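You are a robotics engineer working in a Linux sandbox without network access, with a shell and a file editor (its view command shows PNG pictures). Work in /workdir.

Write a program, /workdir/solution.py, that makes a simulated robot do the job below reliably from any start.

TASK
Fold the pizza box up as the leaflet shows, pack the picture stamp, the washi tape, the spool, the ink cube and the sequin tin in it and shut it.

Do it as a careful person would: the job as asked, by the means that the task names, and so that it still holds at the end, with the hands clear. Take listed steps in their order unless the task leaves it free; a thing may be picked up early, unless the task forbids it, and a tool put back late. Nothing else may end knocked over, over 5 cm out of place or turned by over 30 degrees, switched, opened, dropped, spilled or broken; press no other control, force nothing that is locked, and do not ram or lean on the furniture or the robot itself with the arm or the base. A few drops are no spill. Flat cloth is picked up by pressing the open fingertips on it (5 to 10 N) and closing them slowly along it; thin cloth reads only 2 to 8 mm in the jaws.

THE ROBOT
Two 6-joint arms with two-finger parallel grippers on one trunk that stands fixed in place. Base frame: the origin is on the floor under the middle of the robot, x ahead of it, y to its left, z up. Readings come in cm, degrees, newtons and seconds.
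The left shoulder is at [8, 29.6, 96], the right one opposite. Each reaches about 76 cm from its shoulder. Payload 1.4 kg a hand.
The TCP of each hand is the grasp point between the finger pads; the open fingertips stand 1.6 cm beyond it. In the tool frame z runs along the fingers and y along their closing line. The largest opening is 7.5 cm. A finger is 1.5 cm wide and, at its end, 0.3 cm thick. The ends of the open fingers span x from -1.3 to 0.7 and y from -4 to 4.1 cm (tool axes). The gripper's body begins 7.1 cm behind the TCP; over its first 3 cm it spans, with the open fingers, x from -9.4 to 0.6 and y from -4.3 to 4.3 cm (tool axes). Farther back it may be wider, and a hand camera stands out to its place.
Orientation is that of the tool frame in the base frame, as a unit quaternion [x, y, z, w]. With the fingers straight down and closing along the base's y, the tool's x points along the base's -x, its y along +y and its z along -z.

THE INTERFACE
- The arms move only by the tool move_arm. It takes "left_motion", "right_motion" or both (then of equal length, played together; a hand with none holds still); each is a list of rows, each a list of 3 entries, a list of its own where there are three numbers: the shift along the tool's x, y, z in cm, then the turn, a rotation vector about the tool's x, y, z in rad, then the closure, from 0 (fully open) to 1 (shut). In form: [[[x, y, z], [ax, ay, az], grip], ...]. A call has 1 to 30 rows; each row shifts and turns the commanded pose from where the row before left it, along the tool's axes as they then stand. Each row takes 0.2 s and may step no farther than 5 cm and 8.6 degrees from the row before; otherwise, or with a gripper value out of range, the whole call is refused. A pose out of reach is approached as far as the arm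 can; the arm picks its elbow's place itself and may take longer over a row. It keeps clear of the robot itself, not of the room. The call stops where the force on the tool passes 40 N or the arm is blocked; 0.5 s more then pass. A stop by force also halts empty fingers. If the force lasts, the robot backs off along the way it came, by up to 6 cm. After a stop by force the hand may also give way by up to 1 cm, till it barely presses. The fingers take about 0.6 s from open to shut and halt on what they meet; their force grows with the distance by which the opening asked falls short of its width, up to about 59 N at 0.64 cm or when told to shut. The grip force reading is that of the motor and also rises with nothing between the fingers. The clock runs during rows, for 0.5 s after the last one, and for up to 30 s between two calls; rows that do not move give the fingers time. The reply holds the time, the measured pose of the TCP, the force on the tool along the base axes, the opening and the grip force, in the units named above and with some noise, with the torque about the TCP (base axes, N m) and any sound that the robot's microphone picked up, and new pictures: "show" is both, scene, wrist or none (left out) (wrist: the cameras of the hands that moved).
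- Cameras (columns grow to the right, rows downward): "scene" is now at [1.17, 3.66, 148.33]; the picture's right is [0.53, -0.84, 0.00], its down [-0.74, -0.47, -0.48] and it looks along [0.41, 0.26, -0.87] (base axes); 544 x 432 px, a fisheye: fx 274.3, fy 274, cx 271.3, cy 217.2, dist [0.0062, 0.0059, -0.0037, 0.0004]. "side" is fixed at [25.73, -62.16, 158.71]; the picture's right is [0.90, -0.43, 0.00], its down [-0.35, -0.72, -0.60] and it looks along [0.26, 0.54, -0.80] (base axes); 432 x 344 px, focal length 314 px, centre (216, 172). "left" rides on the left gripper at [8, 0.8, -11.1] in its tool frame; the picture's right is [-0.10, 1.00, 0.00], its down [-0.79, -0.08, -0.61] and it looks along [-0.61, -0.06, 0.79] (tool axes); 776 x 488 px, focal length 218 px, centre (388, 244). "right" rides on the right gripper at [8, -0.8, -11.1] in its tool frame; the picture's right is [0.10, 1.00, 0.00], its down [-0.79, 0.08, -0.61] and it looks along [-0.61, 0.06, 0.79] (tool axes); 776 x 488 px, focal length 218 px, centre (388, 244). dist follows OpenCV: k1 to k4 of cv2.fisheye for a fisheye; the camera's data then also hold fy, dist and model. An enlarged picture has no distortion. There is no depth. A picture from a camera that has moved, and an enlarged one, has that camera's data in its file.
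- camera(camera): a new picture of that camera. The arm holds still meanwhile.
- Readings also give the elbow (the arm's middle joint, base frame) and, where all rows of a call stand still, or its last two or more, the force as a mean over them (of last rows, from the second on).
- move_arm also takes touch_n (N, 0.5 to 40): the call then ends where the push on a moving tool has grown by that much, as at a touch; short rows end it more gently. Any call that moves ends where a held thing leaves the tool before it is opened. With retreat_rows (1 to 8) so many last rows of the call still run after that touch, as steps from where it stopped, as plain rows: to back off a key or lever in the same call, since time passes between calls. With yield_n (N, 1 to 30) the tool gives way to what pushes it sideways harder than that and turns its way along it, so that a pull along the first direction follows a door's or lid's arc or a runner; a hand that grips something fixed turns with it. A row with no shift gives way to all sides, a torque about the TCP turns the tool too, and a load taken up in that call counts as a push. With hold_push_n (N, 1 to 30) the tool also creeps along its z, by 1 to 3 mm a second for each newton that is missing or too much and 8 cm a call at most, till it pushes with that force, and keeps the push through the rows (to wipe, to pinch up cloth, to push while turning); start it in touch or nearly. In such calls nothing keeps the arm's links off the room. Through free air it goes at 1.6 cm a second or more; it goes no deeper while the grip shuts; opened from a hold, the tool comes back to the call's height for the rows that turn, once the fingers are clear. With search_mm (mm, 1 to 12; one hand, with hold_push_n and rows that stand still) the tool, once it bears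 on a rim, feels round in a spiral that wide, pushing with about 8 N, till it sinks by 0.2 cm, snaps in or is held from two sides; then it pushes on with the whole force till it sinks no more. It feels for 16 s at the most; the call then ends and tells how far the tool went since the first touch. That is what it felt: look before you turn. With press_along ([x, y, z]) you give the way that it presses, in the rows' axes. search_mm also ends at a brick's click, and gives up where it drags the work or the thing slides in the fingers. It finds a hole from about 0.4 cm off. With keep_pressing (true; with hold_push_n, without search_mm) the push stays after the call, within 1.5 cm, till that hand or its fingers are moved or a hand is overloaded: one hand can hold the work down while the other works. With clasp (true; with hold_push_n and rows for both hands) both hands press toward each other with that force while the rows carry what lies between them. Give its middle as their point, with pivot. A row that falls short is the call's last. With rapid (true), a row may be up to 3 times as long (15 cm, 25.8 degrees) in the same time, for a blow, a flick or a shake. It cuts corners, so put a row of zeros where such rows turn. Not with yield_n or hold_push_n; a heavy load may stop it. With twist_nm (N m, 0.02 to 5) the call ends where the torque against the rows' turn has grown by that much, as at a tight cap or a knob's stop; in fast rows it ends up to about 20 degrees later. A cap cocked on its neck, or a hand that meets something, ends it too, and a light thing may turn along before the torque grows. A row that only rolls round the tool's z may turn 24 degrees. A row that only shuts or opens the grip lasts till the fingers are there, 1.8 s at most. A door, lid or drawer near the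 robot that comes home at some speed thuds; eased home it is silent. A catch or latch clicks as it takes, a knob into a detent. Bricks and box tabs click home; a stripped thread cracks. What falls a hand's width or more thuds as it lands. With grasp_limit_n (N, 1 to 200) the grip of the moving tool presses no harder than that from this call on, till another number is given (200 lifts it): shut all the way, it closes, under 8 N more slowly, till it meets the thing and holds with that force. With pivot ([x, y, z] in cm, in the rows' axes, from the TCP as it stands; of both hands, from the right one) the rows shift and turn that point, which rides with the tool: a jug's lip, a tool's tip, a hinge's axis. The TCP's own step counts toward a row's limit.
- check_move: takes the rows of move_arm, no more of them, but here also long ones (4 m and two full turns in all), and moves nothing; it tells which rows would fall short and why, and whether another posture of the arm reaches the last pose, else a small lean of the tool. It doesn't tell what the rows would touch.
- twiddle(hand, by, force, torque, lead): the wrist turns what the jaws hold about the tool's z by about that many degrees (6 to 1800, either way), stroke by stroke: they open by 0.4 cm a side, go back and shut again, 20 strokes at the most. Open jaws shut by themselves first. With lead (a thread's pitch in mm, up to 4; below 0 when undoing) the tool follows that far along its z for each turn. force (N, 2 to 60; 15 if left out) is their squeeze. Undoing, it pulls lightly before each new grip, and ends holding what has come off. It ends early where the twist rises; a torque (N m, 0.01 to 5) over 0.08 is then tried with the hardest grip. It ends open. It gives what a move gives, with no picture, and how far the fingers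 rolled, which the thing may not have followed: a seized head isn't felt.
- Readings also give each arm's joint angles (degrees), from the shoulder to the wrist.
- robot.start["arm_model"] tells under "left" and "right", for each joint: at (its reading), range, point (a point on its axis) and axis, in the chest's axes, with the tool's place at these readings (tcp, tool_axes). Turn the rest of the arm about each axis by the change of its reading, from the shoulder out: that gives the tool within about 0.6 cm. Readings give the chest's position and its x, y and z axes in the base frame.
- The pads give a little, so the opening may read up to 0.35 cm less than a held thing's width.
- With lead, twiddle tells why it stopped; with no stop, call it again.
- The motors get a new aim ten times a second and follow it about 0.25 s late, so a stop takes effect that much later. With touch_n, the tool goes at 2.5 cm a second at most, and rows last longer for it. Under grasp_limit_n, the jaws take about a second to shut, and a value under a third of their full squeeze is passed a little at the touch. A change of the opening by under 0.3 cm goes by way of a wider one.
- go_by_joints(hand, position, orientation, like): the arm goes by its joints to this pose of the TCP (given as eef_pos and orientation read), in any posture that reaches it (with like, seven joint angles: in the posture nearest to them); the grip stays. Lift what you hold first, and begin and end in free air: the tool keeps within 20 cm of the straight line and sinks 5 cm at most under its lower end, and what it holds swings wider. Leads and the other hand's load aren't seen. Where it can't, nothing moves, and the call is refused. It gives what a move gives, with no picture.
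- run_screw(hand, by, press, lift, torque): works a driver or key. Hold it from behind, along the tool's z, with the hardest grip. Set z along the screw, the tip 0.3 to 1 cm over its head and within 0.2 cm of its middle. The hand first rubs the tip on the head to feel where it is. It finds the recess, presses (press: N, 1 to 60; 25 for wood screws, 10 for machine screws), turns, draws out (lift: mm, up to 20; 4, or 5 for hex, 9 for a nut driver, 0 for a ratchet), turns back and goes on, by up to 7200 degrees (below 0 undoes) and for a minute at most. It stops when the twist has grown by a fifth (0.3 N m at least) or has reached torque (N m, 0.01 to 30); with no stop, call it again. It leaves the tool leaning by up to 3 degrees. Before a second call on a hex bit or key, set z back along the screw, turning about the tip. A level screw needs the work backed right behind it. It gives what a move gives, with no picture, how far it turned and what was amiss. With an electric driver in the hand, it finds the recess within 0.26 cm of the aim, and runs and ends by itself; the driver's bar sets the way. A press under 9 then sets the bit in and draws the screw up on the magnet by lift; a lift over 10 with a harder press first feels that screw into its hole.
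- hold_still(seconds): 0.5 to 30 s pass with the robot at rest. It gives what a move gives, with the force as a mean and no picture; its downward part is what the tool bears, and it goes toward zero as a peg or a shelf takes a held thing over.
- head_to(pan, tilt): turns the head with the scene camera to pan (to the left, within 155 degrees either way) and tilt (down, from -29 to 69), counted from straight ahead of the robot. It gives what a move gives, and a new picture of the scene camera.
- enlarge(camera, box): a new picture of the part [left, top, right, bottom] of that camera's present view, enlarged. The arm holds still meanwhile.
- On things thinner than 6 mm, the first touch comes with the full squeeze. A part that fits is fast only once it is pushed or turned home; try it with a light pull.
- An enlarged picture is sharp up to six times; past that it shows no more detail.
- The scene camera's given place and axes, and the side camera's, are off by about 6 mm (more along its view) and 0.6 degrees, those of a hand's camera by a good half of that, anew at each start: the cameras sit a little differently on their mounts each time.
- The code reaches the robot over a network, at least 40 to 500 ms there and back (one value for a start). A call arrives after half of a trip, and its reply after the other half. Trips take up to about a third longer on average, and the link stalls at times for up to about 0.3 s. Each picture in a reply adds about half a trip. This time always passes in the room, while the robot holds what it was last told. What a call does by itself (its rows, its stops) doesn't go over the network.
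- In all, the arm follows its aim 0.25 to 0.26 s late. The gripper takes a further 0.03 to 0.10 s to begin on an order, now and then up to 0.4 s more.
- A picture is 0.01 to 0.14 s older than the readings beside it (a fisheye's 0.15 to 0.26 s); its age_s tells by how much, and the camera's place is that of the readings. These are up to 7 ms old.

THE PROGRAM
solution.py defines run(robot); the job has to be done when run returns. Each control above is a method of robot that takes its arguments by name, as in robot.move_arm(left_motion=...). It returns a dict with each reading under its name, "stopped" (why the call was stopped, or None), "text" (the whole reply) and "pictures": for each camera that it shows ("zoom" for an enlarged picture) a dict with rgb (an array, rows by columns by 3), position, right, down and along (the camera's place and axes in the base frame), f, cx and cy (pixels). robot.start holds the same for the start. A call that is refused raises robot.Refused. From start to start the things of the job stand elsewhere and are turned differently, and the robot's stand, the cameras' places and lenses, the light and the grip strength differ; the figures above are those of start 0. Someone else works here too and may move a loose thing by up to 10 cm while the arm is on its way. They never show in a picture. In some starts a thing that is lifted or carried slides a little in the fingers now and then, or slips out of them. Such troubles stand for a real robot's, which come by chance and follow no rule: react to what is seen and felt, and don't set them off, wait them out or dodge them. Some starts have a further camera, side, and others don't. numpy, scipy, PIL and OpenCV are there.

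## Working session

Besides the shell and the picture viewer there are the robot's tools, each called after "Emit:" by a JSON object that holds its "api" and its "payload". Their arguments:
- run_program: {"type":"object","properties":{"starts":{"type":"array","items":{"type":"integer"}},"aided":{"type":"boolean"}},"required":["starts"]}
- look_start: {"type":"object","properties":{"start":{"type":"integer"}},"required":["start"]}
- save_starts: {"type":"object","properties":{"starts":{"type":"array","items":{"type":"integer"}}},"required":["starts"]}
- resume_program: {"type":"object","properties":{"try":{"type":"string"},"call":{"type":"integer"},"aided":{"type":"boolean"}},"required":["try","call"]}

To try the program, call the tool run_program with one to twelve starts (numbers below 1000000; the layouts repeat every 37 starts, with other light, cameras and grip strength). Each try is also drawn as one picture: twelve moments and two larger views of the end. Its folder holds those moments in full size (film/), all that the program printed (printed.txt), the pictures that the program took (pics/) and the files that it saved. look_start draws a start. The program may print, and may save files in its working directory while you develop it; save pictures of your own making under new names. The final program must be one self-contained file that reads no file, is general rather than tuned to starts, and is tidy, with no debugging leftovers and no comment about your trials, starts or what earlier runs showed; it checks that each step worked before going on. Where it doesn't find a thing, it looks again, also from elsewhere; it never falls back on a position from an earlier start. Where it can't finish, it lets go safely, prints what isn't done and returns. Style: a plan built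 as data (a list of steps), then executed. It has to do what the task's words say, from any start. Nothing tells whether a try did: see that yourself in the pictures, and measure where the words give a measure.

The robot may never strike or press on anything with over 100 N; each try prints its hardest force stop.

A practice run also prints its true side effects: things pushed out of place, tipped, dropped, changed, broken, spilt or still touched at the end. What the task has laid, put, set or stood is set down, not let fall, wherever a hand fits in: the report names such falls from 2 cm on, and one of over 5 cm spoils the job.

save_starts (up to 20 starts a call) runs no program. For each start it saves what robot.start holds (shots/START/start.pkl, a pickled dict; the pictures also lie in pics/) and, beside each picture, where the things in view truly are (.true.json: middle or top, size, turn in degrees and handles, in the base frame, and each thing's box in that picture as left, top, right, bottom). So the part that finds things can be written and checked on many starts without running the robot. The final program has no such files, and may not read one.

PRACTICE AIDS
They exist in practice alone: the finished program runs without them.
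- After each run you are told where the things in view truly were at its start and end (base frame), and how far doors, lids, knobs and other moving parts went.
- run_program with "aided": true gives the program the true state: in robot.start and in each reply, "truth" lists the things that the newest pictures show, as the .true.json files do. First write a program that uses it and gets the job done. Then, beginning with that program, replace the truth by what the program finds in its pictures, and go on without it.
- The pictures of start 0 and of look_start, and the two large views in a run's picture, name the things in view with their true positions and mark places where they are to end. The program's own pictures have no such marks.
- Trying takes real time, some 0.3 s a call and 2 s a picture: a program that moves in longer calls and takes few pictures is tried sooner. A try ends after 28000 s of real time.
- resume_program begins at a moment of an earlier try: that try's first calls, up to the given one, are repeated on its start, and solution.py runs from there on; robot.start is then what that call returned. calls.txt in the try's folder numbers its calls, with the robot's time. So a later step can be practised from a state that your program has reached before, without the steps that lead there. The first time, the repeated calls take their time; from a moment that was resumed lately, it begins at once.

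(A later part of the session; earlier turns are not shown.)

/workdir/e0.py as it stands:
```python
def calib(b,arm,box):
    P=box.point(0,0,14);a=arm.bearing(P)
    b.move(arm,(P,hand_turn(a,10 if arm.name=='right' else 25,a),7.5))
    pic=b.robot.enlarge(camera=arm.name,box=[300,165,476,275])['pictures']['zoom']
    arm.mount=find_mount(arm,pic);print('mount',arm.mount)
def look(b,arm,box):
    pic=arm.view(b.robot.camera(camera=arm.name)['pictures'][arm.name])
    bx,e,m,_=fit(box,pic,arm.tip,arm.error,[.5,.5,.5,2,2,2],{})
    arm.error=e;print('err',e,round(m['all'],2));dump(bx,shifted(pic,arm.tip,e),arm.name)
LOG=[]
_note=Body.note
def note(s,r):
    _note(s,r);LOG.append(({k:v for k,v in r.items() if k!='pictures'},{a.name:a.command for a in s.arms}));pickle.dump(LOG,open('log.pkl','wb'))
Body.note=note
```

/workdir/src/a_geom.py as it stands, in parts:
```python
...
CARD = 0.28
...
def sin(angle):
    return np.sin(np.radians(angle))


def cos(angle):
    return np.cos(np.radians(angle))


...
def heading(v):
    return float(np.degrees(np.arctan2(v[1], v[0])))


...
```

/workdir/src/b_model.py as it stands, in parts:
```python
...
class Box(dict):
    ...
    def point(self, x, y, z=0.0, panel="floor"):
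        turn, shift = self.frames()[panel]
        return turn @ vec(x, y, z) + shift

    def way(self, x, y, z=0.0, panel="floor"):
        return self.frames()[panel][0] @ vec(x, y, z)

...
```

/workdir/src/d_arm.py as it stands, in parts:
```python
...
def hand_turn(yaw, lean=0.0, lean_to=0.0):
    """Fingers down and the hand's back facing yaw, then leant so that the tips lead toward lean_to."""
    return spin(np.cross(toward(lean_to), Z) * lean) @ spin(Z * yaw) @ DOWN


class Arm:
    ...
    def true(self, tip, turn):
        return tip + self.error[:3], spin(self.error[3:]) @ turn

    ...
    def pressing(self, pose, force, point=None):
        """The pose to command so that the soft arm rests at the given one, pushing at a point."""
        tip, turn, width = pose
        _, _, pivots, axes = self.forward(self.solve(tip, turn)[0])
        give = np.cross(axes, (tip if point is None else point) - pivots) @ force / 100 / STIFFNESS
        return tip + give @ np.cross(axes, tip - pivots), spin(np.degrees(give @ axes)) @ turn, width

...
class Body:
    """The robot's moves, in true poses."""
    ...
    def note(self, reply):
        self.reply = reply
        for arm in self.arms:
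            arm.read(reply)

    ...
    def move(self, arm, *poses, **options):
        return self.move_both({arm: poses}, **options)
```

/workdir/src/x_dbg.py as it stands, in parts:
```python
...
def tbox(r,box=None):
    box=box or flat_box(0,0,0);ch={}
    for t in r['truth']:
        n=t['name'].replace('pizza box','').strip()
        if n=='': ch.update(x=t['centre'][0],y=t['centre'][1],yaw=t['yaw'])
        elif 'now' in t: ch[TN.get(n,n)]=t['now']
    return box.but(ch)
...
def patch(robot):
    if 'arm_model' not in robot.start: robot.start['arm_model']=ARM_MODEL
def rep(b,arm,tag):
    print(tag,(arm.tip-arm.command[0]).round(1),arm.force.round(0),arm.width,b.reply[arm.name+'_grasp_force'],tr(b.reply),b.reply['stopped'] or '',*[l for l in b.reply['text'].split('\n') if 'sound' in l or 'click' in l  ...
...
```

Emit:
{"api": "run_program", "payload": {"starts": [8], "aided": true}}

```text
start 8: the program ran to its end; ended at 26 s after 16 calls; force stops 0; side effects: none; picture: runs/014_start8/film.png
truly, at the start (base frame, cm): pizza box middle [39.3, -10.4, 74.1], turned 179.0 degrees; picture stamp middle [46.9, 28.5, 75.9], turned -79.0 degrees; pizza box inside top [39.3, -10.6, 74.3], turned 179.0 degrees; washi tape middle [56.1, 29.5, 75.7], turned -85.0 degrees; spool middle [52.2, 21.7, 76.3], turned -85.0 degrees; ink cube middle [42.6, 20.6, 75.8], turned -94.0 degrees; sequin tin middle [37.8, 27.6, 75.9], turned -85.0 degrees; pizza box right side middle [28.6, -10.2, 74.1], turned to -0.0 degrees (shut 90.0, open 0.0); pizza box right front ear middle [28.9, 1.1, 74.1], turned to -0.0 degrees (shut 90.0, open 0.0); pizza box front wall middle [39.6, 0.8, 74.1], turned to -0.0 degrees (shut 90.0, open 0.0); pizza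 box wall top middle [39.6, 3.7, 74.1], turned to -0.0 degrees (shut 90.0, open 0.0); pizza box right back ear middle [28.4, -21.4, 74.1], turned to 0.0 degrees (shut 90.0, open 0.0); pizza box inner wall middle [39.7, 6.6, 74.1], turned to -0.0 degrees (shut 90.0, open 0.0); pizza box back wall middle [39.1, -21.6, 74.1], turned to -0.0 degrees (shut 90.0, open 0.0); pizza box left side middle [50.0, -10.6, 74.1], turned to -0.0 degrees (shut 90.0, open 0.0); pizza box left front ear middle [50.3, 0.6, 74.1], turned to -0.0 degrees (shut 90.0, open 0.0)
truly, at the end (base frame, cm): pizza box middle [39.5, -10.4, 74.1], turned 179.0 degrees; picture stamp middle [46.9, 28.5, 75.9], turned -79.0 degrees; pizza box inside top [39.4, -10.6, 74.3], turned 179.0 degrees; washi tape middle [56.1, 29.5, 75.7], turned -85.0 degrees; spool middle [52.2, 21.7, 76.3], turned -85.0 degrees; ink cube middle [42.6, 20.6, 75.8], turned -94.0 degrees; sequin tin middle [37.8, 27.6, 75.9], turned -85.0 degrees; pizza box left side middle [50.2, -10.6, 74.2], turned to 0.1 degrees (shut 90.0, open 0.0); pizza box left front ear middle [50.4, 0.6, 74.2], turned to 0.0 degrees (shut 90.0, open 0.0); pizza box left back ear middle [49.9, -21.8, 74.2], turned to 0.1 degrees (shut 90.0, open 0.0); pizza box front wall middle [39.7, 0.8, 74.2], turned to 0.1 degrees (shut 90.0, open 0.0); pizza box back wall middle [39.2, -21.6, 74.2], turned to 0.0 degrees (shut 90.0, open 0.0); pizza box wall top middle [39.8, 3.7, 74.2], turned to -0.0 degrees (shut 90.0, open 0.0); pizza box inner wall middle [39.8, 6.6, 74.2], turned to -0.0 degrees (shut 90.0, open 0.0); pizza box leaflet middle [69.5, -9.8, 87.3], turned -93.0 degrees; pizza box right side middle [28.7, -10.1, 74.2], turned to 0.0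 degrees (shut 90.0, open 0.0)
truly, parts that move: pizza box right side turns from 90 (shut) to 0 (open) degrees: -0 at the start, -0 to -0 on the way, 0 at the end; pizza box right front ear turns from 90 (shut) to 0 (open) degrees: -0 at the start, -0 to -0 on the way, -0 at the end; pizza box front wall turns from 90 (shut) to 0 (open) degrees: -0 at the start, -0 to 0.1 on the way, 0.1 at the end; pizza box wall top turns from 90 (shut) to 0 (open) degrees: -0 at the start, -0 to -0 on the way, -0 at the end; pizza box right back ear turns from 90 (shut) to 0 (open) degrees: 0 at the start, 0 to 0 on the way, 0 at the end; pizza box inner wall turns from 90 (shut) to 0 (open) degrees: -0 at the start, -0 to -0 on the way, -0 at the end; pizza box back wall turns from 90 (shut) to 0 (open) degrees: -0 at the start, -0 to 0.1 on the way, 0 at the end; pizza box left side turns from 90 (shut) to 0 (open) degrees: -0 at the start, -0 to 0.1 on the way, 0.1 at the end
mount [ 0.08  0.05 -0.08]
err [ 0.3   0.09  0.46 -1.58 -1.73  1.3 ] 0.92
0.6 [ 0.  -0.1 -0. ] [-5. -3.  1.] 7.53 0.1 39.3,-10.4,179 
0.3 [ 0.1 -0.   0.2] [-6. -2.  5.] 7.52 0.0 39.3,-10.4,179 
0 [ 0.1 -0.   0.4] [2. 2. 7.] 7.52 0.1 39.3,-10.4,179 
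-0.3 [ 0.1 -0.   0.7] [2. 3. 9.] 7.48 0.1 39.3,-10.4,179 
down [-0.4 -0.8  2.1] [ 4.  3. 28.] 7.48 0.0 39.3,-10.4,179 
err [ 0.65  0.14  1.03 -1.61 -2.52  1.41] 0.96
shut [-0.5 -0.8  2.1] [ 1.  1. 28.] 6.69 9.1 39.4,-10.4,179 
12 [ 1.2 -0.4  1.9] [-2.  3. 28.] 6.23 0.1 39.4,-10.4,179 
28 [ 2.7 -0.   2.4] [-4.  3. 28.] 5.81 0.0 39.4,-10.4,179 
rel [-0.1 -0.6  1.7] [-0.  2. 27.] 7.14 0.0 39.5,-10.4,179
```

```bash
cd /workdir && ls && cat mk.sh && cat src/a_geom.py src/b_model.py
```

```text
__pycache__
dev.py
e.py
e0.py
kin.py
lib0.py
mk.sh
mont.py
pics
runs
shots
solution.py
src
start0
tt.py
v.py
vis.py
cd /workdir; cat src/[a-x]_*.py e0.py e.py > solution.py; python3 -m py_compile solution.py; date +%T
import cv2
import numpy as np
from scipy.spatial.transform import Rotation

# Geometry. Lengths are in cm, angles in degrees.

X, Y, Z = np.eye(3)
DOWN = np.diag([-1.0, 1.0, -1.0])
TABLE = 74.0
CARD = 0.28


def vec(*numbers):
    return np.array(numbers, float)


def sin(angle):
    return np.sin(np.radians(angle))


def cos(angle):
    return np.cos(np.radians(angle))


def wrap(angle):
    return (angle + 180) % 360 - 180


def heading(v):
    return float(np.degrees(np.arctan2(v[1], v[0])))


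def toward(angle):
    return vec(cos(angle), sin(angle), 0)


def unit(v):
    return v / (np.linalg.norm(v, axis=-1, keepdims=True) + 1e-12)


def spin(turn):
    """Rotation matrix of a rotation vector given in degrees."""
    return cv2.Rodrigues(np.radians(np.asarray(turn, float)))[0]


def unspin(matrix):
    return np.degrees(Rotation.from_matrix(matrix).as_rotvec())


def project(pic, points):
    d = np.asarray(points, float) - pic["position"]
    x, y, z = d @ pic["right"], d @ pic["down"], d @ pic["along"]
    if pic.get("model") == "fisheye":
        r = np.hypot(x, y) + 1e-9
        t = np.arctan2(r, z)
        s = t * (1 + sum(k * t ** (2 * i + 2) for i, k in enumerate(pic["dist"]))) / r
        return np.stack([pic["cx"] + pic["f"] * x * s, pic["cy"] + pic["fy"] * y * s], -1)
    z = np.maximum(z, 1e-3)
    return np.stack([pic["cx"] + pic["f"] * x / z, pic["cy"] + pic["f"] * y / z], -1)


def sample(image, uv):
    uv = np.clip(uv, -1e4, 1e4).astype(np.float32)
    return cv2.remap(image, uv[..., 0], uv[..., 1], cv2.INTER_LINEAR)


def shifted(pic, about, error):
    """The picture with its camera shifted by error[:3] and turned about a point by error[3:]."""
    turn = spin(error[3:])
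    out = dict(pic, position=about + error[:3] + turn @ (pic["position"] - about))
    out.update({axis: turn @ pic[axis] for axis in ("right", "down", "along")})
    return out


# The box. In its own frame the origin is under the middle of the floor and y points to the lid.


def mirrored(half):
    return half + [(-x, y) for x, y in reversed(half)]


def cut_blank():
    """Each panel as name: (parent, a point of its crease, direction away from it, outline)."""
    panels = {
        "floor": (None, (0, 0), (0, 1), mirrored([(8.15, -8.65), (8.15, 8.67)])),
        "front": ("floor", (0, -8.65), (0, -1), mirrored([(8.22, -13.78), (8.22, -8.65)])),
        "top": ("front", (0, -13.78), (0, -1), mirrored([(7.85, -14.44), (7.85, -13.78)])),
        "inner": ("top", (0, -14.44), (0, -1), mirrored([(7.55, -19.35), (7.85, -14.44)])),
        "back": ("floor", (0, 8.67), (0, 1), mirrored([(8.17, 8.67), (8.17, 13.78)])),
        "lid": ("back", (0, 13.78), (0, 1), mirrored([(7.69, 13.78), (7.69, 30.07)])),
        "flap": ("lid", (0, 30.07), (0, 1), mirrored([(7.15, 30.07), (6.0, 34.25)])),
    }
    right = {
        "side": ("floor", (8.15, 0), (1, 0), [(8.15, -8.31), (13.28, -8.31), (13.28, 8.31), (8.15, 8.31)]),
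        "front ear": ("side", (10.8, -8.31), (0, -1),
                      [(8.55, -14.25), (12.12, -14.25), (13.08, -12.4), (13.08, -8.31), (8.55, -8.31)]),
        "back ear": ("side", (10.8, 8.31), (0, 1),
                     [(8.55, 8.31), (13.08, 8.31), (13.08, 12.25), (12.12, 14.15), (8.55, 14.15)]),
        "wing": ("lid", (7.69, 23.4), (1, 0),
                 [(7.69, 14.45), (8.5, 14.65), (9.5, 15.35), (10.6, 16.6), (11.97, 19.1), (11.97, 27.75),
                  (7.69, 29.3)]),
    }
    for prefix, s in (("right ", 1), ("left ", -1)):
        for name, (parent, at, out, outline) in right.items():
            panels[prefix + name] = (prefix + parent if parent in right else parent, (s * at[0], at[1]),
                                     (s * out[0], out[1]), [(s * x, y) for x, y in outline[::s]])
    return {name: (parent, vec(*at, CARD / 2), vec(*out, 0), np.array(outline))
            for name, (parent, at, out, outline) in panels.items()}


PANELS = cut_blank()
NAMES = list(PANELS)
CREASES = NAMES[1:]


def inside(outline, xy, margin=0.0):
    along = unit(np.roll(outline, -1, 0) - outline)
    outward = np.c_[along[:, 1], -along[:, 0]]
    return (xy @ outward.T - (outline * outward).sum(1) < margin).all(-1)


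def edge_marks():
    """Points along all edges: place, outward direction, panel, and the panel beyond it or -1."""
    marks = []
    for i, name in enumerate(NAMES):
        outline = PANELS[name][3]
        edges = list(zip(outline, np.roll(outline, -1, 0)))
        if name == "floor":
            for x in (-6.35, 2.7):
                slot = np.array([(x, -8.28), (x, -7.78), (x + 3.65, -7.78), (x + 3.65, -8.28)])
                edges += list(zip(slot, np.roll(slot, -1, 0)))
        for a, b in edges:
            count = max(1, int(np.linalg.norm(b - a) / 0.6))
            out = unit(vec(b[1] - a[1], a[0] - b[0]))
            for t in (np.arange(count) + 0.5) / count:
                p = a + t * (b - a)
                beyond = [j for j, n in enumerate(NAMES) if j != i and inside(PANELS[n][3], p + 0.1 * out)]
                marks.append((vec(*p, CARD / 2), vec(*out, 0), i, beyond[0] if beyond else -1))
    return [np.array(column) for column in zip(*marks)]


MARK_AT, MARK_OUT, MARK_PANEL, MARK_BEYOND = edge_marks()


class Box(dict):
    """The box's place (x, y, yaw) and the angle of each crease."""

    def but(self, changes):
        return Box({**self, **changes})

    def frames(self):
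        """For each panel, the turn and shift that take its points from the flat blank to the room."""
        frames = {"floor": (spin(Z * self["yaw"]), vec(self["x"], self["y"], TABLE))}
        for name in CREASES:
            parent, at, out, _ = PANELS[name]
            turn, shift = frames[parent]
            fold = spin(vec(out[1], -out[0], 0) * self[name])
            frames[name] = (turn @ fold, shift + turn @ (at - fold @ at))
        return frames

    def point(self, x, y, z=0.0, panel="floor"):
        turn, shift = self.frames()[panel]
        return turn @ vec(x, y, z) + shift

    def way(self, x, y, z=0.0, panel="floor"):
        return self.frames()[panel][0] @ vec(x, y, z)

    def local(self, point):
        turn, shift = self.frames()["floor"]
        return (point - shift) @ turn

    def carry(self, flat, panels):
        turns, shifts = (np.array(column)[panels] for column in zip(*self.frames().values()))
        return np.einsum("nij,nj->ni", turns, flat) + shifts

    def crossings(self, eye, points, margin=0.0):
        """How far beyond each point the ray from the eye meets each panel; nan where it misses."""
        rays = points - eye
        found = []
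        for name, (turn, shift) in self.frames().items():
            e, d = (eye - shift) @ turn, rays @ turn
            t = (CARD / 2 - e[2]) / (d[:, 2] + 1e-12)
            hit = inside(PANELS[name][3], e[:2] + t[:, None] * d[:, :2], margin) & (t > 0)
            found.append(np.where(hit, (t - 1) * np.linalg.norm(rays, axis=1), np.nan))
        return np.array(found).T


def flat_box(x, y, yaw):
    return Box(x=x, y=y, yaw=yaw, **{name: 0.0 for name in CREASES})
```

```bash
cd /workdir && cat src/c_fit.py src/d_arm.py src/x_dbg.py e0.py e.py
```

```text
# Fitting the box's edges to pictures.


def visible_edges(box, pic, image):
    """Edge marks in view: flat place, panel, outward normal in the picture, and whether card lies behind."""
    eye = pic["position"]
    middle = box.carry(MARK_AT, MARK_PANEL)
    facing = ((box.carry(MARK_AT + Z, MARK_PANEL) - middle) * unit(eye - middle)).sum(1)
    flat = MARK_AT + np.sign(facing)[:, None] * Z * CARD / 2
    points = box.carry(flat, MARK_PANEL)
    uv = project(pic, points)
    along = project(pic, box.carry(flat + 0.1 * np.cross(Z, MARK_OUT), MARK_PANEL)) - uv
    normal = unit(np.c_[along[:, 1], -along[:, 0]])
    normal *= np.sign(((project(pic, box.carry(flat + 0.1 * MARK_OUT, MARK_PANEL)) - uv) * normal).sum(1))[:, None]
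    index = np.arange(len(NAMES))
    own = index == MARK_PANEL[:, None]
    hidden = ((box.crossings(eye, points, 0.1) < -0.5) & ~own).any(1)
    beside = points + 0.15 * (normal[:, :1] * pic["right"] + normal[:, 1:] * pic["down"])
    on_card = (~np.isnan(box.crossings(eye, beside)) & ~own).any(1)
    bend = np.abs([0.0] + [box[name] for name in CREASES])[np.maximum(MARK_PANEL, MARK_BEYOND)]
    height, width = pic["rgb"].shape[:2]
    keep = (~hidden & ((MARK_BEYOND < 0) | (bend > 35)) & (np.linalg.norm(along, axis=1) > 0.15)
            & (uv > 6).all(1) & (uv < (width - 7, height - 7)).all(1) & (sample(image, uv[None])[0, :, 2] > 0.5))
    return flat[keep], MARK_PANEL[keep], normal[keep], on_card[keep]


def find_edges(image, uv, normal, on_card, reach):
    """Along each normal, the offset of the likeliest edge within reach, and how clear it is (0 to 1)."""
    span = int(reach.max()) + 3
    steps = np.arange(-span, span + 1.0)
    strip = sample(image, uv[:, None] + steps[:, None] * normal[:, None])
    brown, light = strip[..., 0], strip[..., 1]
    drop = brown[:, :-2] - brown[:, 2:]
    shade = np.abs(light[:, :-2] - light[:, 2:])
    before = np.pad(brown, ((0, 0), (2, 0)), "edge")[:, :-4]
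    score = np.where(on_card[:, None], np.minimum(2.5 * shade, 0.3 + 0.3 * shade), drop) * (before > 0.3)
    score *= strip[:, 1:-1, 2] * np.clip(1 - (steps[1:-1] / (reach[:, None] + 1)) ** 2, 0, 1) ** 0.5
    best = score[:, 1:-1].argmax(1) + 1
    low, mid, high = (score[np.arange(len(uv)), best + k] for k in (-1, 0, 1))
    offset = steps[best + 1] + np.clip(0.5 * (high - low) / (2 * mid - low - high + 1e-6), -0.5, 0.5)
    return offset, np.clip((mid - 0.06) / 0.15, 0, 1)


def edge_image(pic, box):
    """Brownness and lightness, each 1 on the card, and a mask that is 0 on the robot's dark parts."""
    rgb = cv2.GaussianBlur(pic["rgb"].astype(np.float32), (0, 0), 0.8)
    image = np.dstack([rgb[..., 0] - rgb[..., 2], rgb.mean(2)])
    seen = sample(image, project(pic, box.carry(MARK_AT - 2 * MARK_OUT, MARK_PANEL))[None])[0]
    seen = seen[seen[:, 0] > 0.25 * seen[:, 1] + 5]
    image /= np.percentile(seen, 65, axis=0) if len(seen) > 10 else (70, 150)
    dark = ((image[..., 0] < 0.22) & (image[..., 1] < 0.45)).astype(np.uint8)
    dark = cv2.dilate(cv2.erode(dark, np.ones((9, 9))), np.ones((17, 17)))
    return np.dstack([image, 1 - dark])


def fit(box, pic, about, error, doubt, loose, rounds=9):
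    """Fits the camera's error (with the given doubt) and the loose values (name: doubt) of the box.

    Returns the box, the error, the share of each panel's edges that matched, and the doubt left.
    """
    image = edge_image(pic, box)
    names = list(loose)
    start = np.r_[error, [box[name] for name in names]]
    sigma = np.maximum(np.r_[doubt, list(loose.values())], 1e-4)
    values = start.copy()

    def state(v):
        return box.but(dict(zip(names, v[6:]))), shifted(pic, about, v[:6])

    match, left = {}, sigma
    for k in range(rounds):
        flat, panel, normal, on_card = visible_edges(*state(values), image)
        if len(flat) < 12:
            break

        def pixels(v):
            guess, camera = state(v)
            return project(camera, guess.carry(flat, panel))

        uv = pixels(values)
        slope = np.array([((pixels(values + 0.01 * e) - uv) * normal).sum(1) / 0.01 for e in np.eye(len(values))]).T
        reach = np.clip(2.2 * np.linalg.norm(slope * sigma, axis=1), 0, 45) * 0.66 ** k + 2.5
        offset, clear = find_edges(image, uv, normal, on_card, reach)
        clear = clear * np.where(on_card, 0.5, 1.0)
        step = np.zeros(len(values))
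        for tight in (1.0, 0.6, 0.4, 0.3, 0.2, 0.15):
            weight = clear / (1 + ((offset - slope @ step) / (0.8 + tight * reach)) ** 2) ** 2 / 4
            normal_matrix = slope.T @ (slope * weight[:, None]) + np.diag(sigma ** -2)
            step = np.linalg.solve(normal_matrix, slope.T @ (weight * offset) - (values - start) / sigma ** 2)
        values += step
        good = (np.abs(offset - slope @ step) < 2) & (clear > 0.1)
        match = {NAMES[i]: good[panel == i].mean() for i in set(panel)}
        match["all"] = good.mean()
        left = np.sqrt(np.diag(np.linalg.inv(normal_matrix)))
    return state(values)[0], values[:6], match, dict(zip(names, left[6:]))


# The arms. A pose is that of the point midway between the fingertips.

TIP = vec(0, 0, 1.6)
WIDEST = 7.5
JOINTS = [0, 1, 3, 4, 5, 6]
STIFFNESS = vec(250, 280, 300, 20, 17, 12)  # N m per radian


class Trouble(Exception):
    """A step could not be done."""


def hand_turn(yaw, lean=0.0, lean_to=0.0):
    """Fingers down and the hand's back facing yaw, then leant so that the tips lead toward lean_to."""
    return spin(np.cross(toward(lean_to), Z) * lean) @ spin(Z * yaw) @ DOWN


class Arm:
    """One arm: its kinematics, its last command, and how far it truly lies from its readings."""

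    def __init__(self, name, start):
        model = start["arm_model"][name]
        self.name = name
        self.zero, self.range, self.axes = (np.array(model[k])[JOINTS] for k in ("at", "range", "axis"))
        self.pivots = np.array(model["point"])[JOINTS] + start["chest position"]
        self.zero_turn = Rotation.from_matrix(np.array(model["tool_axes"]).T).as_matrix()
        self.zero_tip = np.array(model["tcp"]) + start["chest position"] + self.zero_turn @ TIP
        self.error = np.zeros(6)
        self.mount = np.zeros(3)
        self.read(start)
        self.command = (self.tip, self.turn, self.width)

    def read(self, reply):
        self.turn = Rotation.from_quat(reply[self.name + "_orientation"]).as_matrix()
        self.tip = reply[self.name + "_eef_pos"] + self.turn @ TIP
        self.width = reply[self.name + "_width"]
        self.force = np.array(reply[self.name + "_contact_force"])
        self.joints = np.array(reply[self.name + "_joint angles"])[JOINTS]

    def true(self, tip, turn):
        return tip + self.error[:3], spin(self.error[3:]) @ turn

    def as_read(self, tip, turn):
        return tip - self.error[:3], spin(-self.error[3:]) @ turn

    def bearing(self, point):
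        return heading(point - self.pivots[0])

    def forward(self, joints):
        turn, shift, pivots, axes = np.eye(3), np.zeros(3), [], []
        for pivot, axis, change in zip(self.pivots, self.axes, joints - self.zero):
            pivots.append(turn @ pivot + shift)
            axes.append(turn @ axis)
            step = spin(axes[-1] * change)
            turn, shift = step @ turn, step @ (shift - pivots[-1]) + pivots[-1]
        return turn @ self.zero_tip + shift, turn @ self.zero_turn, np.array(pivots), np.array(axes)

    def solve(self, tip, turn):
        """Joint angles for a pose, and their least distance from a limit (below 0: out of reach)."""
        side = self.axes[0][2]
        roll = wrap(self.bearing(tip) - heading(np.cross(turn[:, 1], Z) - turn[:, 0]))
        joints = vec(side * self.bearing(tip), 50, 65, 50, 90, side * roll)
        for _ in range(25):
            at, has, pivots, axes = self.forward(joints)
            miss = np.r_[tip - at, 20 * cv2.Rodrigues(turn @ has.T)[0][:, 0]]
            if np.linalg.norm(miss) < 0.05:
                return joints, min((joints - self.range[:, 0]).min(), (self.range[:, 1] - joints).min())
            slope = np.vstack([np.cross(axes, at - pivots).T, 20 * axes.T])
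            step = np.degrees(np.linalg.solve(slope.T @ slope + np.eye(6), slope.T @ miss))
            joints = joints + step * min(1, 25 / np.abs(step).max())
        return joints, -30.0

    def pressing(self, pose, force, point=None):
        """The pose to command so that the soft arm rests at the given one, pushing at a point."""
        tip, turn, width = pose
        _, _, pivots, axes = self.forward(self.solve(tip, turn)[0])
        give = np.cross(axes, (tip if point is None else point) - pivots) @ force / 100 / STIFFNESS
        return tip + give @ np.cross(axes, tip - pivots), spin(np.degrees(give @ axes)) @ turn, width

    def view(self, pic):
        return dict(pic, position=pic["position"] + self.turn @ self.mount)


def ray(pic, u, v):
    return unit(pic["along"] + (pic["right"] * (u - pic["cx"]) + pic["down"] * (v - pic["cy"])) / pic["f"])


def find_mount(arm, pic):
    """How far the hand's camera sits from its given place, from where the open fingertips show."""
    grey = cv2.GaussianBlur(pic["rgb"].max(2), (0, 0), 1.2)
    scale = pic["f"] / 14.6
    corners = [arm.tip + arm.turn @ vec(0.55, y, -0.05) for y in (-3.8, 3.8)]
    rays = []
    for corner in corners:
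        u, v = project(pic, corner)
        left, top = max(0, int(u - 1.2 * scale)), max(0, int(v - 1.2 * scale))
        patch = grey[top:int(v + 1.6 * scale), left:int(u + 1.2 * scale)]
        dark = patch < (np.percentile(patch, 3) + np.percentile(patch, 65)) / 2
        _, labels, stats, _ = cv2.connectedComponentsWithStats(
            cv2.morphologyEx(dark.astype(np.uint8), cv2.MORPH_OPEN, np.ones((5, 5))))
        if len(stats) < 2:
            return None
        rows, columns = np.nonzero(labels == 1 + stats[1:, 4].argmax())
        rays.append(ray(pic, left + columns[rows < rows.min() + 0.08 * scale].mean(), top + rows.min() - 1))
    depths = np.linalg.lstsq(np.c_[-rays[0], rays[1]], corners[1] - corners[0], rcond=None)[0]
    eyes = [corner - depth * r for corner, depth, r in zip(corners, depths, rays)]
    mount = arm.turn.T @ (np.mean(eyes, 0) - pic["position"])
    return mount if np.linalg.norm(eyes[0] - eyes[1]) < 0.2 and np.linalg.norm(mount) < 1.5 else None


class Body:
    """The robot's moves, in true poses."""

    def __init__(self, robot):
        self.robot = robot
        self.left, self.right = self.arms = [Arm(name, robot.start) for name in ("left", "right")]
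        self.reply = robot.start

    def note(self, reply):
        self.reply = reply
        for arm in self.arms:
            arm.read(reply)

    def move_both(self, paths, pace=3.0, swing=8.0, **options):
        """Moves arms through their lists of (tip, turn, opening), pace cm and swing degrees to a row."""
        rows = {arm: [] for arm in paths}
        for poses in zip(*paths.values()):
            goals = {arm: (*arm.as_read(tip, turn), width) for arm, (tip, turn, width) in zip(paths, poses)}
            legs = {arm: (goal[0] - arm.command[0], unspin(arm.command[1].T @ goal[1])) for arm, goal in goals.items()}
            count = int(max(max(np.linalg.norm(s) / pace, np.linalg.norm(t) / swing) for s, t in legs.values())) + 1
            for arm, (shift, turning) in legs.items():
                _, turn, width = arm.command
                step = spin(turning / count)
                for opening in np.linspace(width, goals[arm][2], count + 1)[1:]:
                    rows[arm].append([(turn.T @ shift / count + TIP - step @ TIP).tolist(),
                                      np.radians(turning / count).tolist(),
                                      float(np.clip(1 - opening / WIDEST, 0, 1))])
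                    turn = turn @ step
                arm.command = goals[arm]
        for first in range(0, max(map(len, rows.values())), 30):
            self.note(self.robot.move_arm(
                **{arm.name + "_motion": rows[arm][first:first + 30] for arm in rows}, **options))
            if self.reply["stopped"]:
                for arm in rows:
                    arm.command = (arm.tip, arm.turn, arm.command[2])
                return False
        return True

    def move(self, arm, *poses, **options):
        return self.move_both({arm: poses}, **options)


import time,pickle
from PIL import Image
np.set_printoptions(precision=2,suppress=True,linewidth=170)
def tr(r):
    o=[]
    for t in r.get('truth',[]):
        n=t['name'].replace('pizza box','').strip().replace('right ','R').replace('left ','L').replace('front ','f').replace('back ','b').replace('lid w','w')
        if 'now' in t and abs(t['now'])>1.5: o.append(f"{n} {t['now']:.0f}")
        if n=='': o.append(f"{t['centre'][0]},{t['centre'][1]},{t['yaw']:.0f}"+(f" t{t['tilt']}" if t['tilt'] else ''))
    return '; '.join(sorted(o))
TN={'front wall':'front','wall top':'top','inner wall':'inner','back wall':'back','lid flap':'flap','right lid wing':'right wing','left lid wing':'left wing'}
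def tbox(r,box=None):
    box=box or flat_box(0,0,0);ch={}
    for t in r['truth']:
        n=t['name'].replace('pizza box','').strip()
        if n=='': ch.update(x=t['centre'][0],y=t['centre'][1],yaw=t['yaw'])
        elif 'now' in t: ch[TN.get(n,n)]=t['now']
    return box.but(ch)
def dump(box,pic,tag,n=[0]):
    im=pic['rgb'].copy()
    flat,panel,_,oc=visible_edges(box,pic,edge_image(pic,box))
    for (u,v),o in zip(project(pic,box.carry(flat,panel)),oc):
        cv2.circle(im,(int(u+.5),int(v+.5)),1,(0,0,255) if o else (255,0,0),-1)
    n[0]+=1;Image.fromarray(im).save(f'{n[0]:03d}_{tag}.jpg',quality=90)
def patch(robot):
    if 'arm_model' not in robot.start: robot.start['arm_model']=ARM_MODEL
def rep(b,arm,tag):
    print(tag,(arm.tip-arm.command[0]).round(1),arm.force.round(0),arm.width,b.reply[arm.name+'_grasp_force'],tr(b.reply),b.reply['stopped'] or '',*[l for l in b.reply['text'].split('\n') if 'sound' in l or 'click' in l or 'heard' in l])
ARM_MODEL= {'left': {'at': [11.4, 20.19, 0.0, 86.66, 73.43, 90.21, 11.26], 'range': [[-148.0, 173.0], [-88.0, 118.0], [0.0, 0.0], [2.0, 175.0], [-88.0, 88.0], [2.0, 178.0], [-118.0, 118.0]], 'point': [[6.0, 30.0, -4.09], [7.96, 29.6, 0.0], [7.96, 29.6, 0.0], [16.89, 27.8, 24.78], [41.58, 22.82, 23.42], [45.42, 22.05, 16.0], [41.53, 22.85, 12.49]], 'axis': [[0.0, 0.0, -1.0], [0.1977, 0.9803, 0.0], [0.0, 0.0, 0.0], [0.1977, 0.9803, 0.0], [0.1977, 0.9803, 0.0], [0.9802, -0.1977, -0.0049], [0.004, -0.0046, 1.0]], 'slides': [False, False, False, False, False, False, False], 'tcp': [37.08, 22.92, -0.59], 'tool_axes': [[-1.0, 0.0026, 0.004], [0.0026, 1.0, 0.0046], [-0.004, 0.0046, -1.0]]}, 'right': {'at': [45.01, 18.99, 0.0, 88.32, 72.58, 90.1, 44.83], 'range': [[-148.0, 173.0], [-88.0, 118.0], [0.0, 0.0], [2.0, 175.0], [-88.0,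 88.0], [2.0, 178.0], [-118.0, 118.0]], 'point': [[6.0, -30.0, -4.09], [7.41, -28.58, 0.0], [7.41, -28.58, 0.0], [13.49, -22.51, 24.96], [31.29, -4.71, 23.4], [34.09, -1.9, 16.01], [31.31, -4.7, 12.47]], 'axis': [[0.0, 0.0, 1.0], [-0.7072, 0.707, 0.0], [0.0, 0.0, 0.0], [-0.7072, 0.707, 0.0], [-0.7072, 0.707, 0.0], [-0.707, -0.7072, -0.002], [0.0027, 0.0001, -1.0]], 'slides': [False, False, False, False, False, False, False], 'tcp': [26.94, -4.71, -0.64], 'tool_axes': [[-1.0, -0.0031, -0.0027], [-0.0031, 1.0, 0.0001], [0.0027, 0.0001, -1.0]]}}
def calib(b,arm,box):
    P=box.point(0,0,14);a=arm.bearing(P)
    b.move(arm,(P,hand_turn(a,10 if arm.name=='right' else 25,a),7.5))
    pic=b.robot.enlarge(camera=arm.name,box=[300,165,476,275])['pictures']['zoom']
    arm.mount=find_mount(arm,pic);print('mount',arm.mount)
def look(b,arm,box):
    pic=arm.view(b.robot.camera(camera=arm.name)['pictures'][arm.name])
    bx,e,m,_=fit(box,pic,arm.tip,arm.error,[.5,.5,.5,2,2,2],{})
    arm.error=e;print('err',e,round(m['all'],2));dump(bx,shifted(pic,arm.tip,e),arm.name)
LOG=[]
_note=Body.note
def note(s,r):
    _note(s,r);LOG.append(({k:v for k,v in r.items() if k!='pictures'},{a.name:a.command for a in s.arms}));pickle.dump(LOG,open('log.pkl','wb'))
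Body.note=note
def run(robot):
    patch(robot);b=Body(robot);arm=b.right
    robot.head_to(pan=-15,tilt=62)
    box=tbox(b.reply);calib(b,arm,box)
    def pose(a,zi,psi,w,N=0,g=None):
        d=U*cos(psi)+Z*sin(psi);P=H-U*a+Z*zi
        return arm.pressing((P+d*w/2,hand_turn(box['yaw']-90,psi,heading(U)),w if g is None else g),-Z*N,P)
    for s,name in ((-1,'left side'),):
        L=5.13
        box=tbox(b.reply,box);U=box.way(s,0);H=box.point(s*8.15,0,CARD)
        b.move(arm,pose(1.6,7,-2.5,7.3),pose(1.6,1.5,-2.5,7.3));look(b,arm,box)
        for z in (.6,.3,0,-.3):
            b.move(arm,*[pose(1.6,z,-3,7.3)]*3,pace=.5);rep(b,arm,z)
        b.move(arm,pose(1.9,0,-3,7.3),pose(1.9,0,-3,7.3,24),pace=.5);rep(b,arm,'down');e=arm.error;look(b,arm,box);arm.error=e
        b.move(arm,*[pose(1.9,0,-3,7.2,24,6.3)]*3,grasp_limit_n=11);rep(b,arm,'shut')
        w=arm.width;a=w-L
        for k in range(3):
            ph=np.degrees(np.arccos(min(1,(w-a)/L)));d=L*sin(ph)
            for psi in (12,28):
                ww=np.sqrt(max(1,L*L-(d+a*sin(psi))**2))+a*cos(psi)
                b.move(arm,pose(a,0,psi,ww,24,ww-.6),pace=1,swing=4);rep(b,arm,psi)
            b.move(arm,*[pose(a,0,psi,ww+1,10)]*3,pose(a,0,0,7.2,10),pose(a,0,0,7.2,20));rep(b,arm,'rel')
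            box=tbox(b.reply,box);ww=a+L*cos(box[name])
            if k==2 or box[name]<4:break
            b.move(arm,pose(a,0,0,ww+.4,20),*[pose(a,0,0,ww,24,ww-.6)]*3,pace=.3);rep(b,arm,'shut');w=ww
        b.move(arm,pose(a,2,0,7.2))
        if box[name]<35:return
        for lean in (0,15,30,45):
            box=tbox(b.reply,box);U=box.way(s,0);H=box.point(s*8.15,0,CARD/2)
            def gp(l,w): 
                T=hand_turn(box['yaw']-90,l,heading(U));return (H-T[:,2]*1.5,T,w)
            l0=max(0,box[name]-90)
            b.move(arm,gp(l0,7),gp(l0,5),gp(l0,3),gp(l0,1),*[gp(l0,0)]*3,grasp_limit_n=30)
            b.move(arm,arm.pressing(gp(lean,0),-3*Z),swing=5);rep(b,arm,f'lean{lean}')
            if lean==30:robot.camera(camera='right')
            b.move(arm,*[gp(lean,7)]*4);rep(b,arm,'rel')
        for k in range(2):print(tr(robot.hold_still(seconds=8)))
```

View /workdir/start0/pics/000_scene.png

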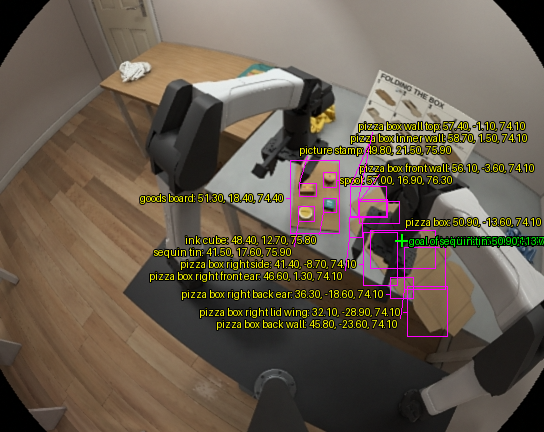

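```bash
cd /workdir && cat > e.py <<'EOF'
def run(robot):
    patch(robot);b=Body(robot);arm=b.right
    b.note(robot.head_to(pan=-15,tilt=62))
    box=tbox(b.reply);calib(b,arm,box)
    def pose(a,zi,psi,w,N=0,F=0,g=None):
        d=U*cos(psi)+Z*sin(psi);P=H-U*a+Z*zi
        return arm.pressing((P+d*w/2,hand_turn(box['yaw']-90,psi,heading(U)),w if g is None else g),-Z*N-U*F,P)
    L=5.13
    for s,name in ((-1,'left side'),(1,'right side')):
        first=True
        for p0,N,F in ((-9,25,0),(-9,25,6),(-5,25,0),(-9,14,0),(-6,14,4),(-12,25,3)):
            box=tbox(b.reply,box);U=box.way(s,0);H=box.point(s*8.15,0,CARD)
            if first:
                b.move(arm,pose(1.8,7,-2.5,7.5),pose(1.8,2,-2.5,7.5));look(b,arm,box);first=False
            b.move(arm,pose(1.8,2,p0,7.5),pose(1.8,0,p0,7.5),pose(1.8,0,p0,7.5,N),pace=.7)
            f0=arm.force.round(0);t0=np.degrees(np.arcsin(arm.true(arm.tip,arm.turn)[1][:,2]@U))
            b.move(arm,pose(1.2,0,8,6.2,N,F),swing=1.2)
            t1=np.degrees(np.arcsin(arm.true(arm.tip,arm.turn)[1][:,2]@U))
            rep(b,arm,f'{p0} {N} {F} {f0} {t0:.1f} {t1:.1f}')
            b.move(arm,pose(1.2,0,0,6.2,N,F),pose(1.2,2,0,7.5),pose(1.2,2,0,7.5))
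EOF
sh mk.sh
```

```text
13:30:02
```

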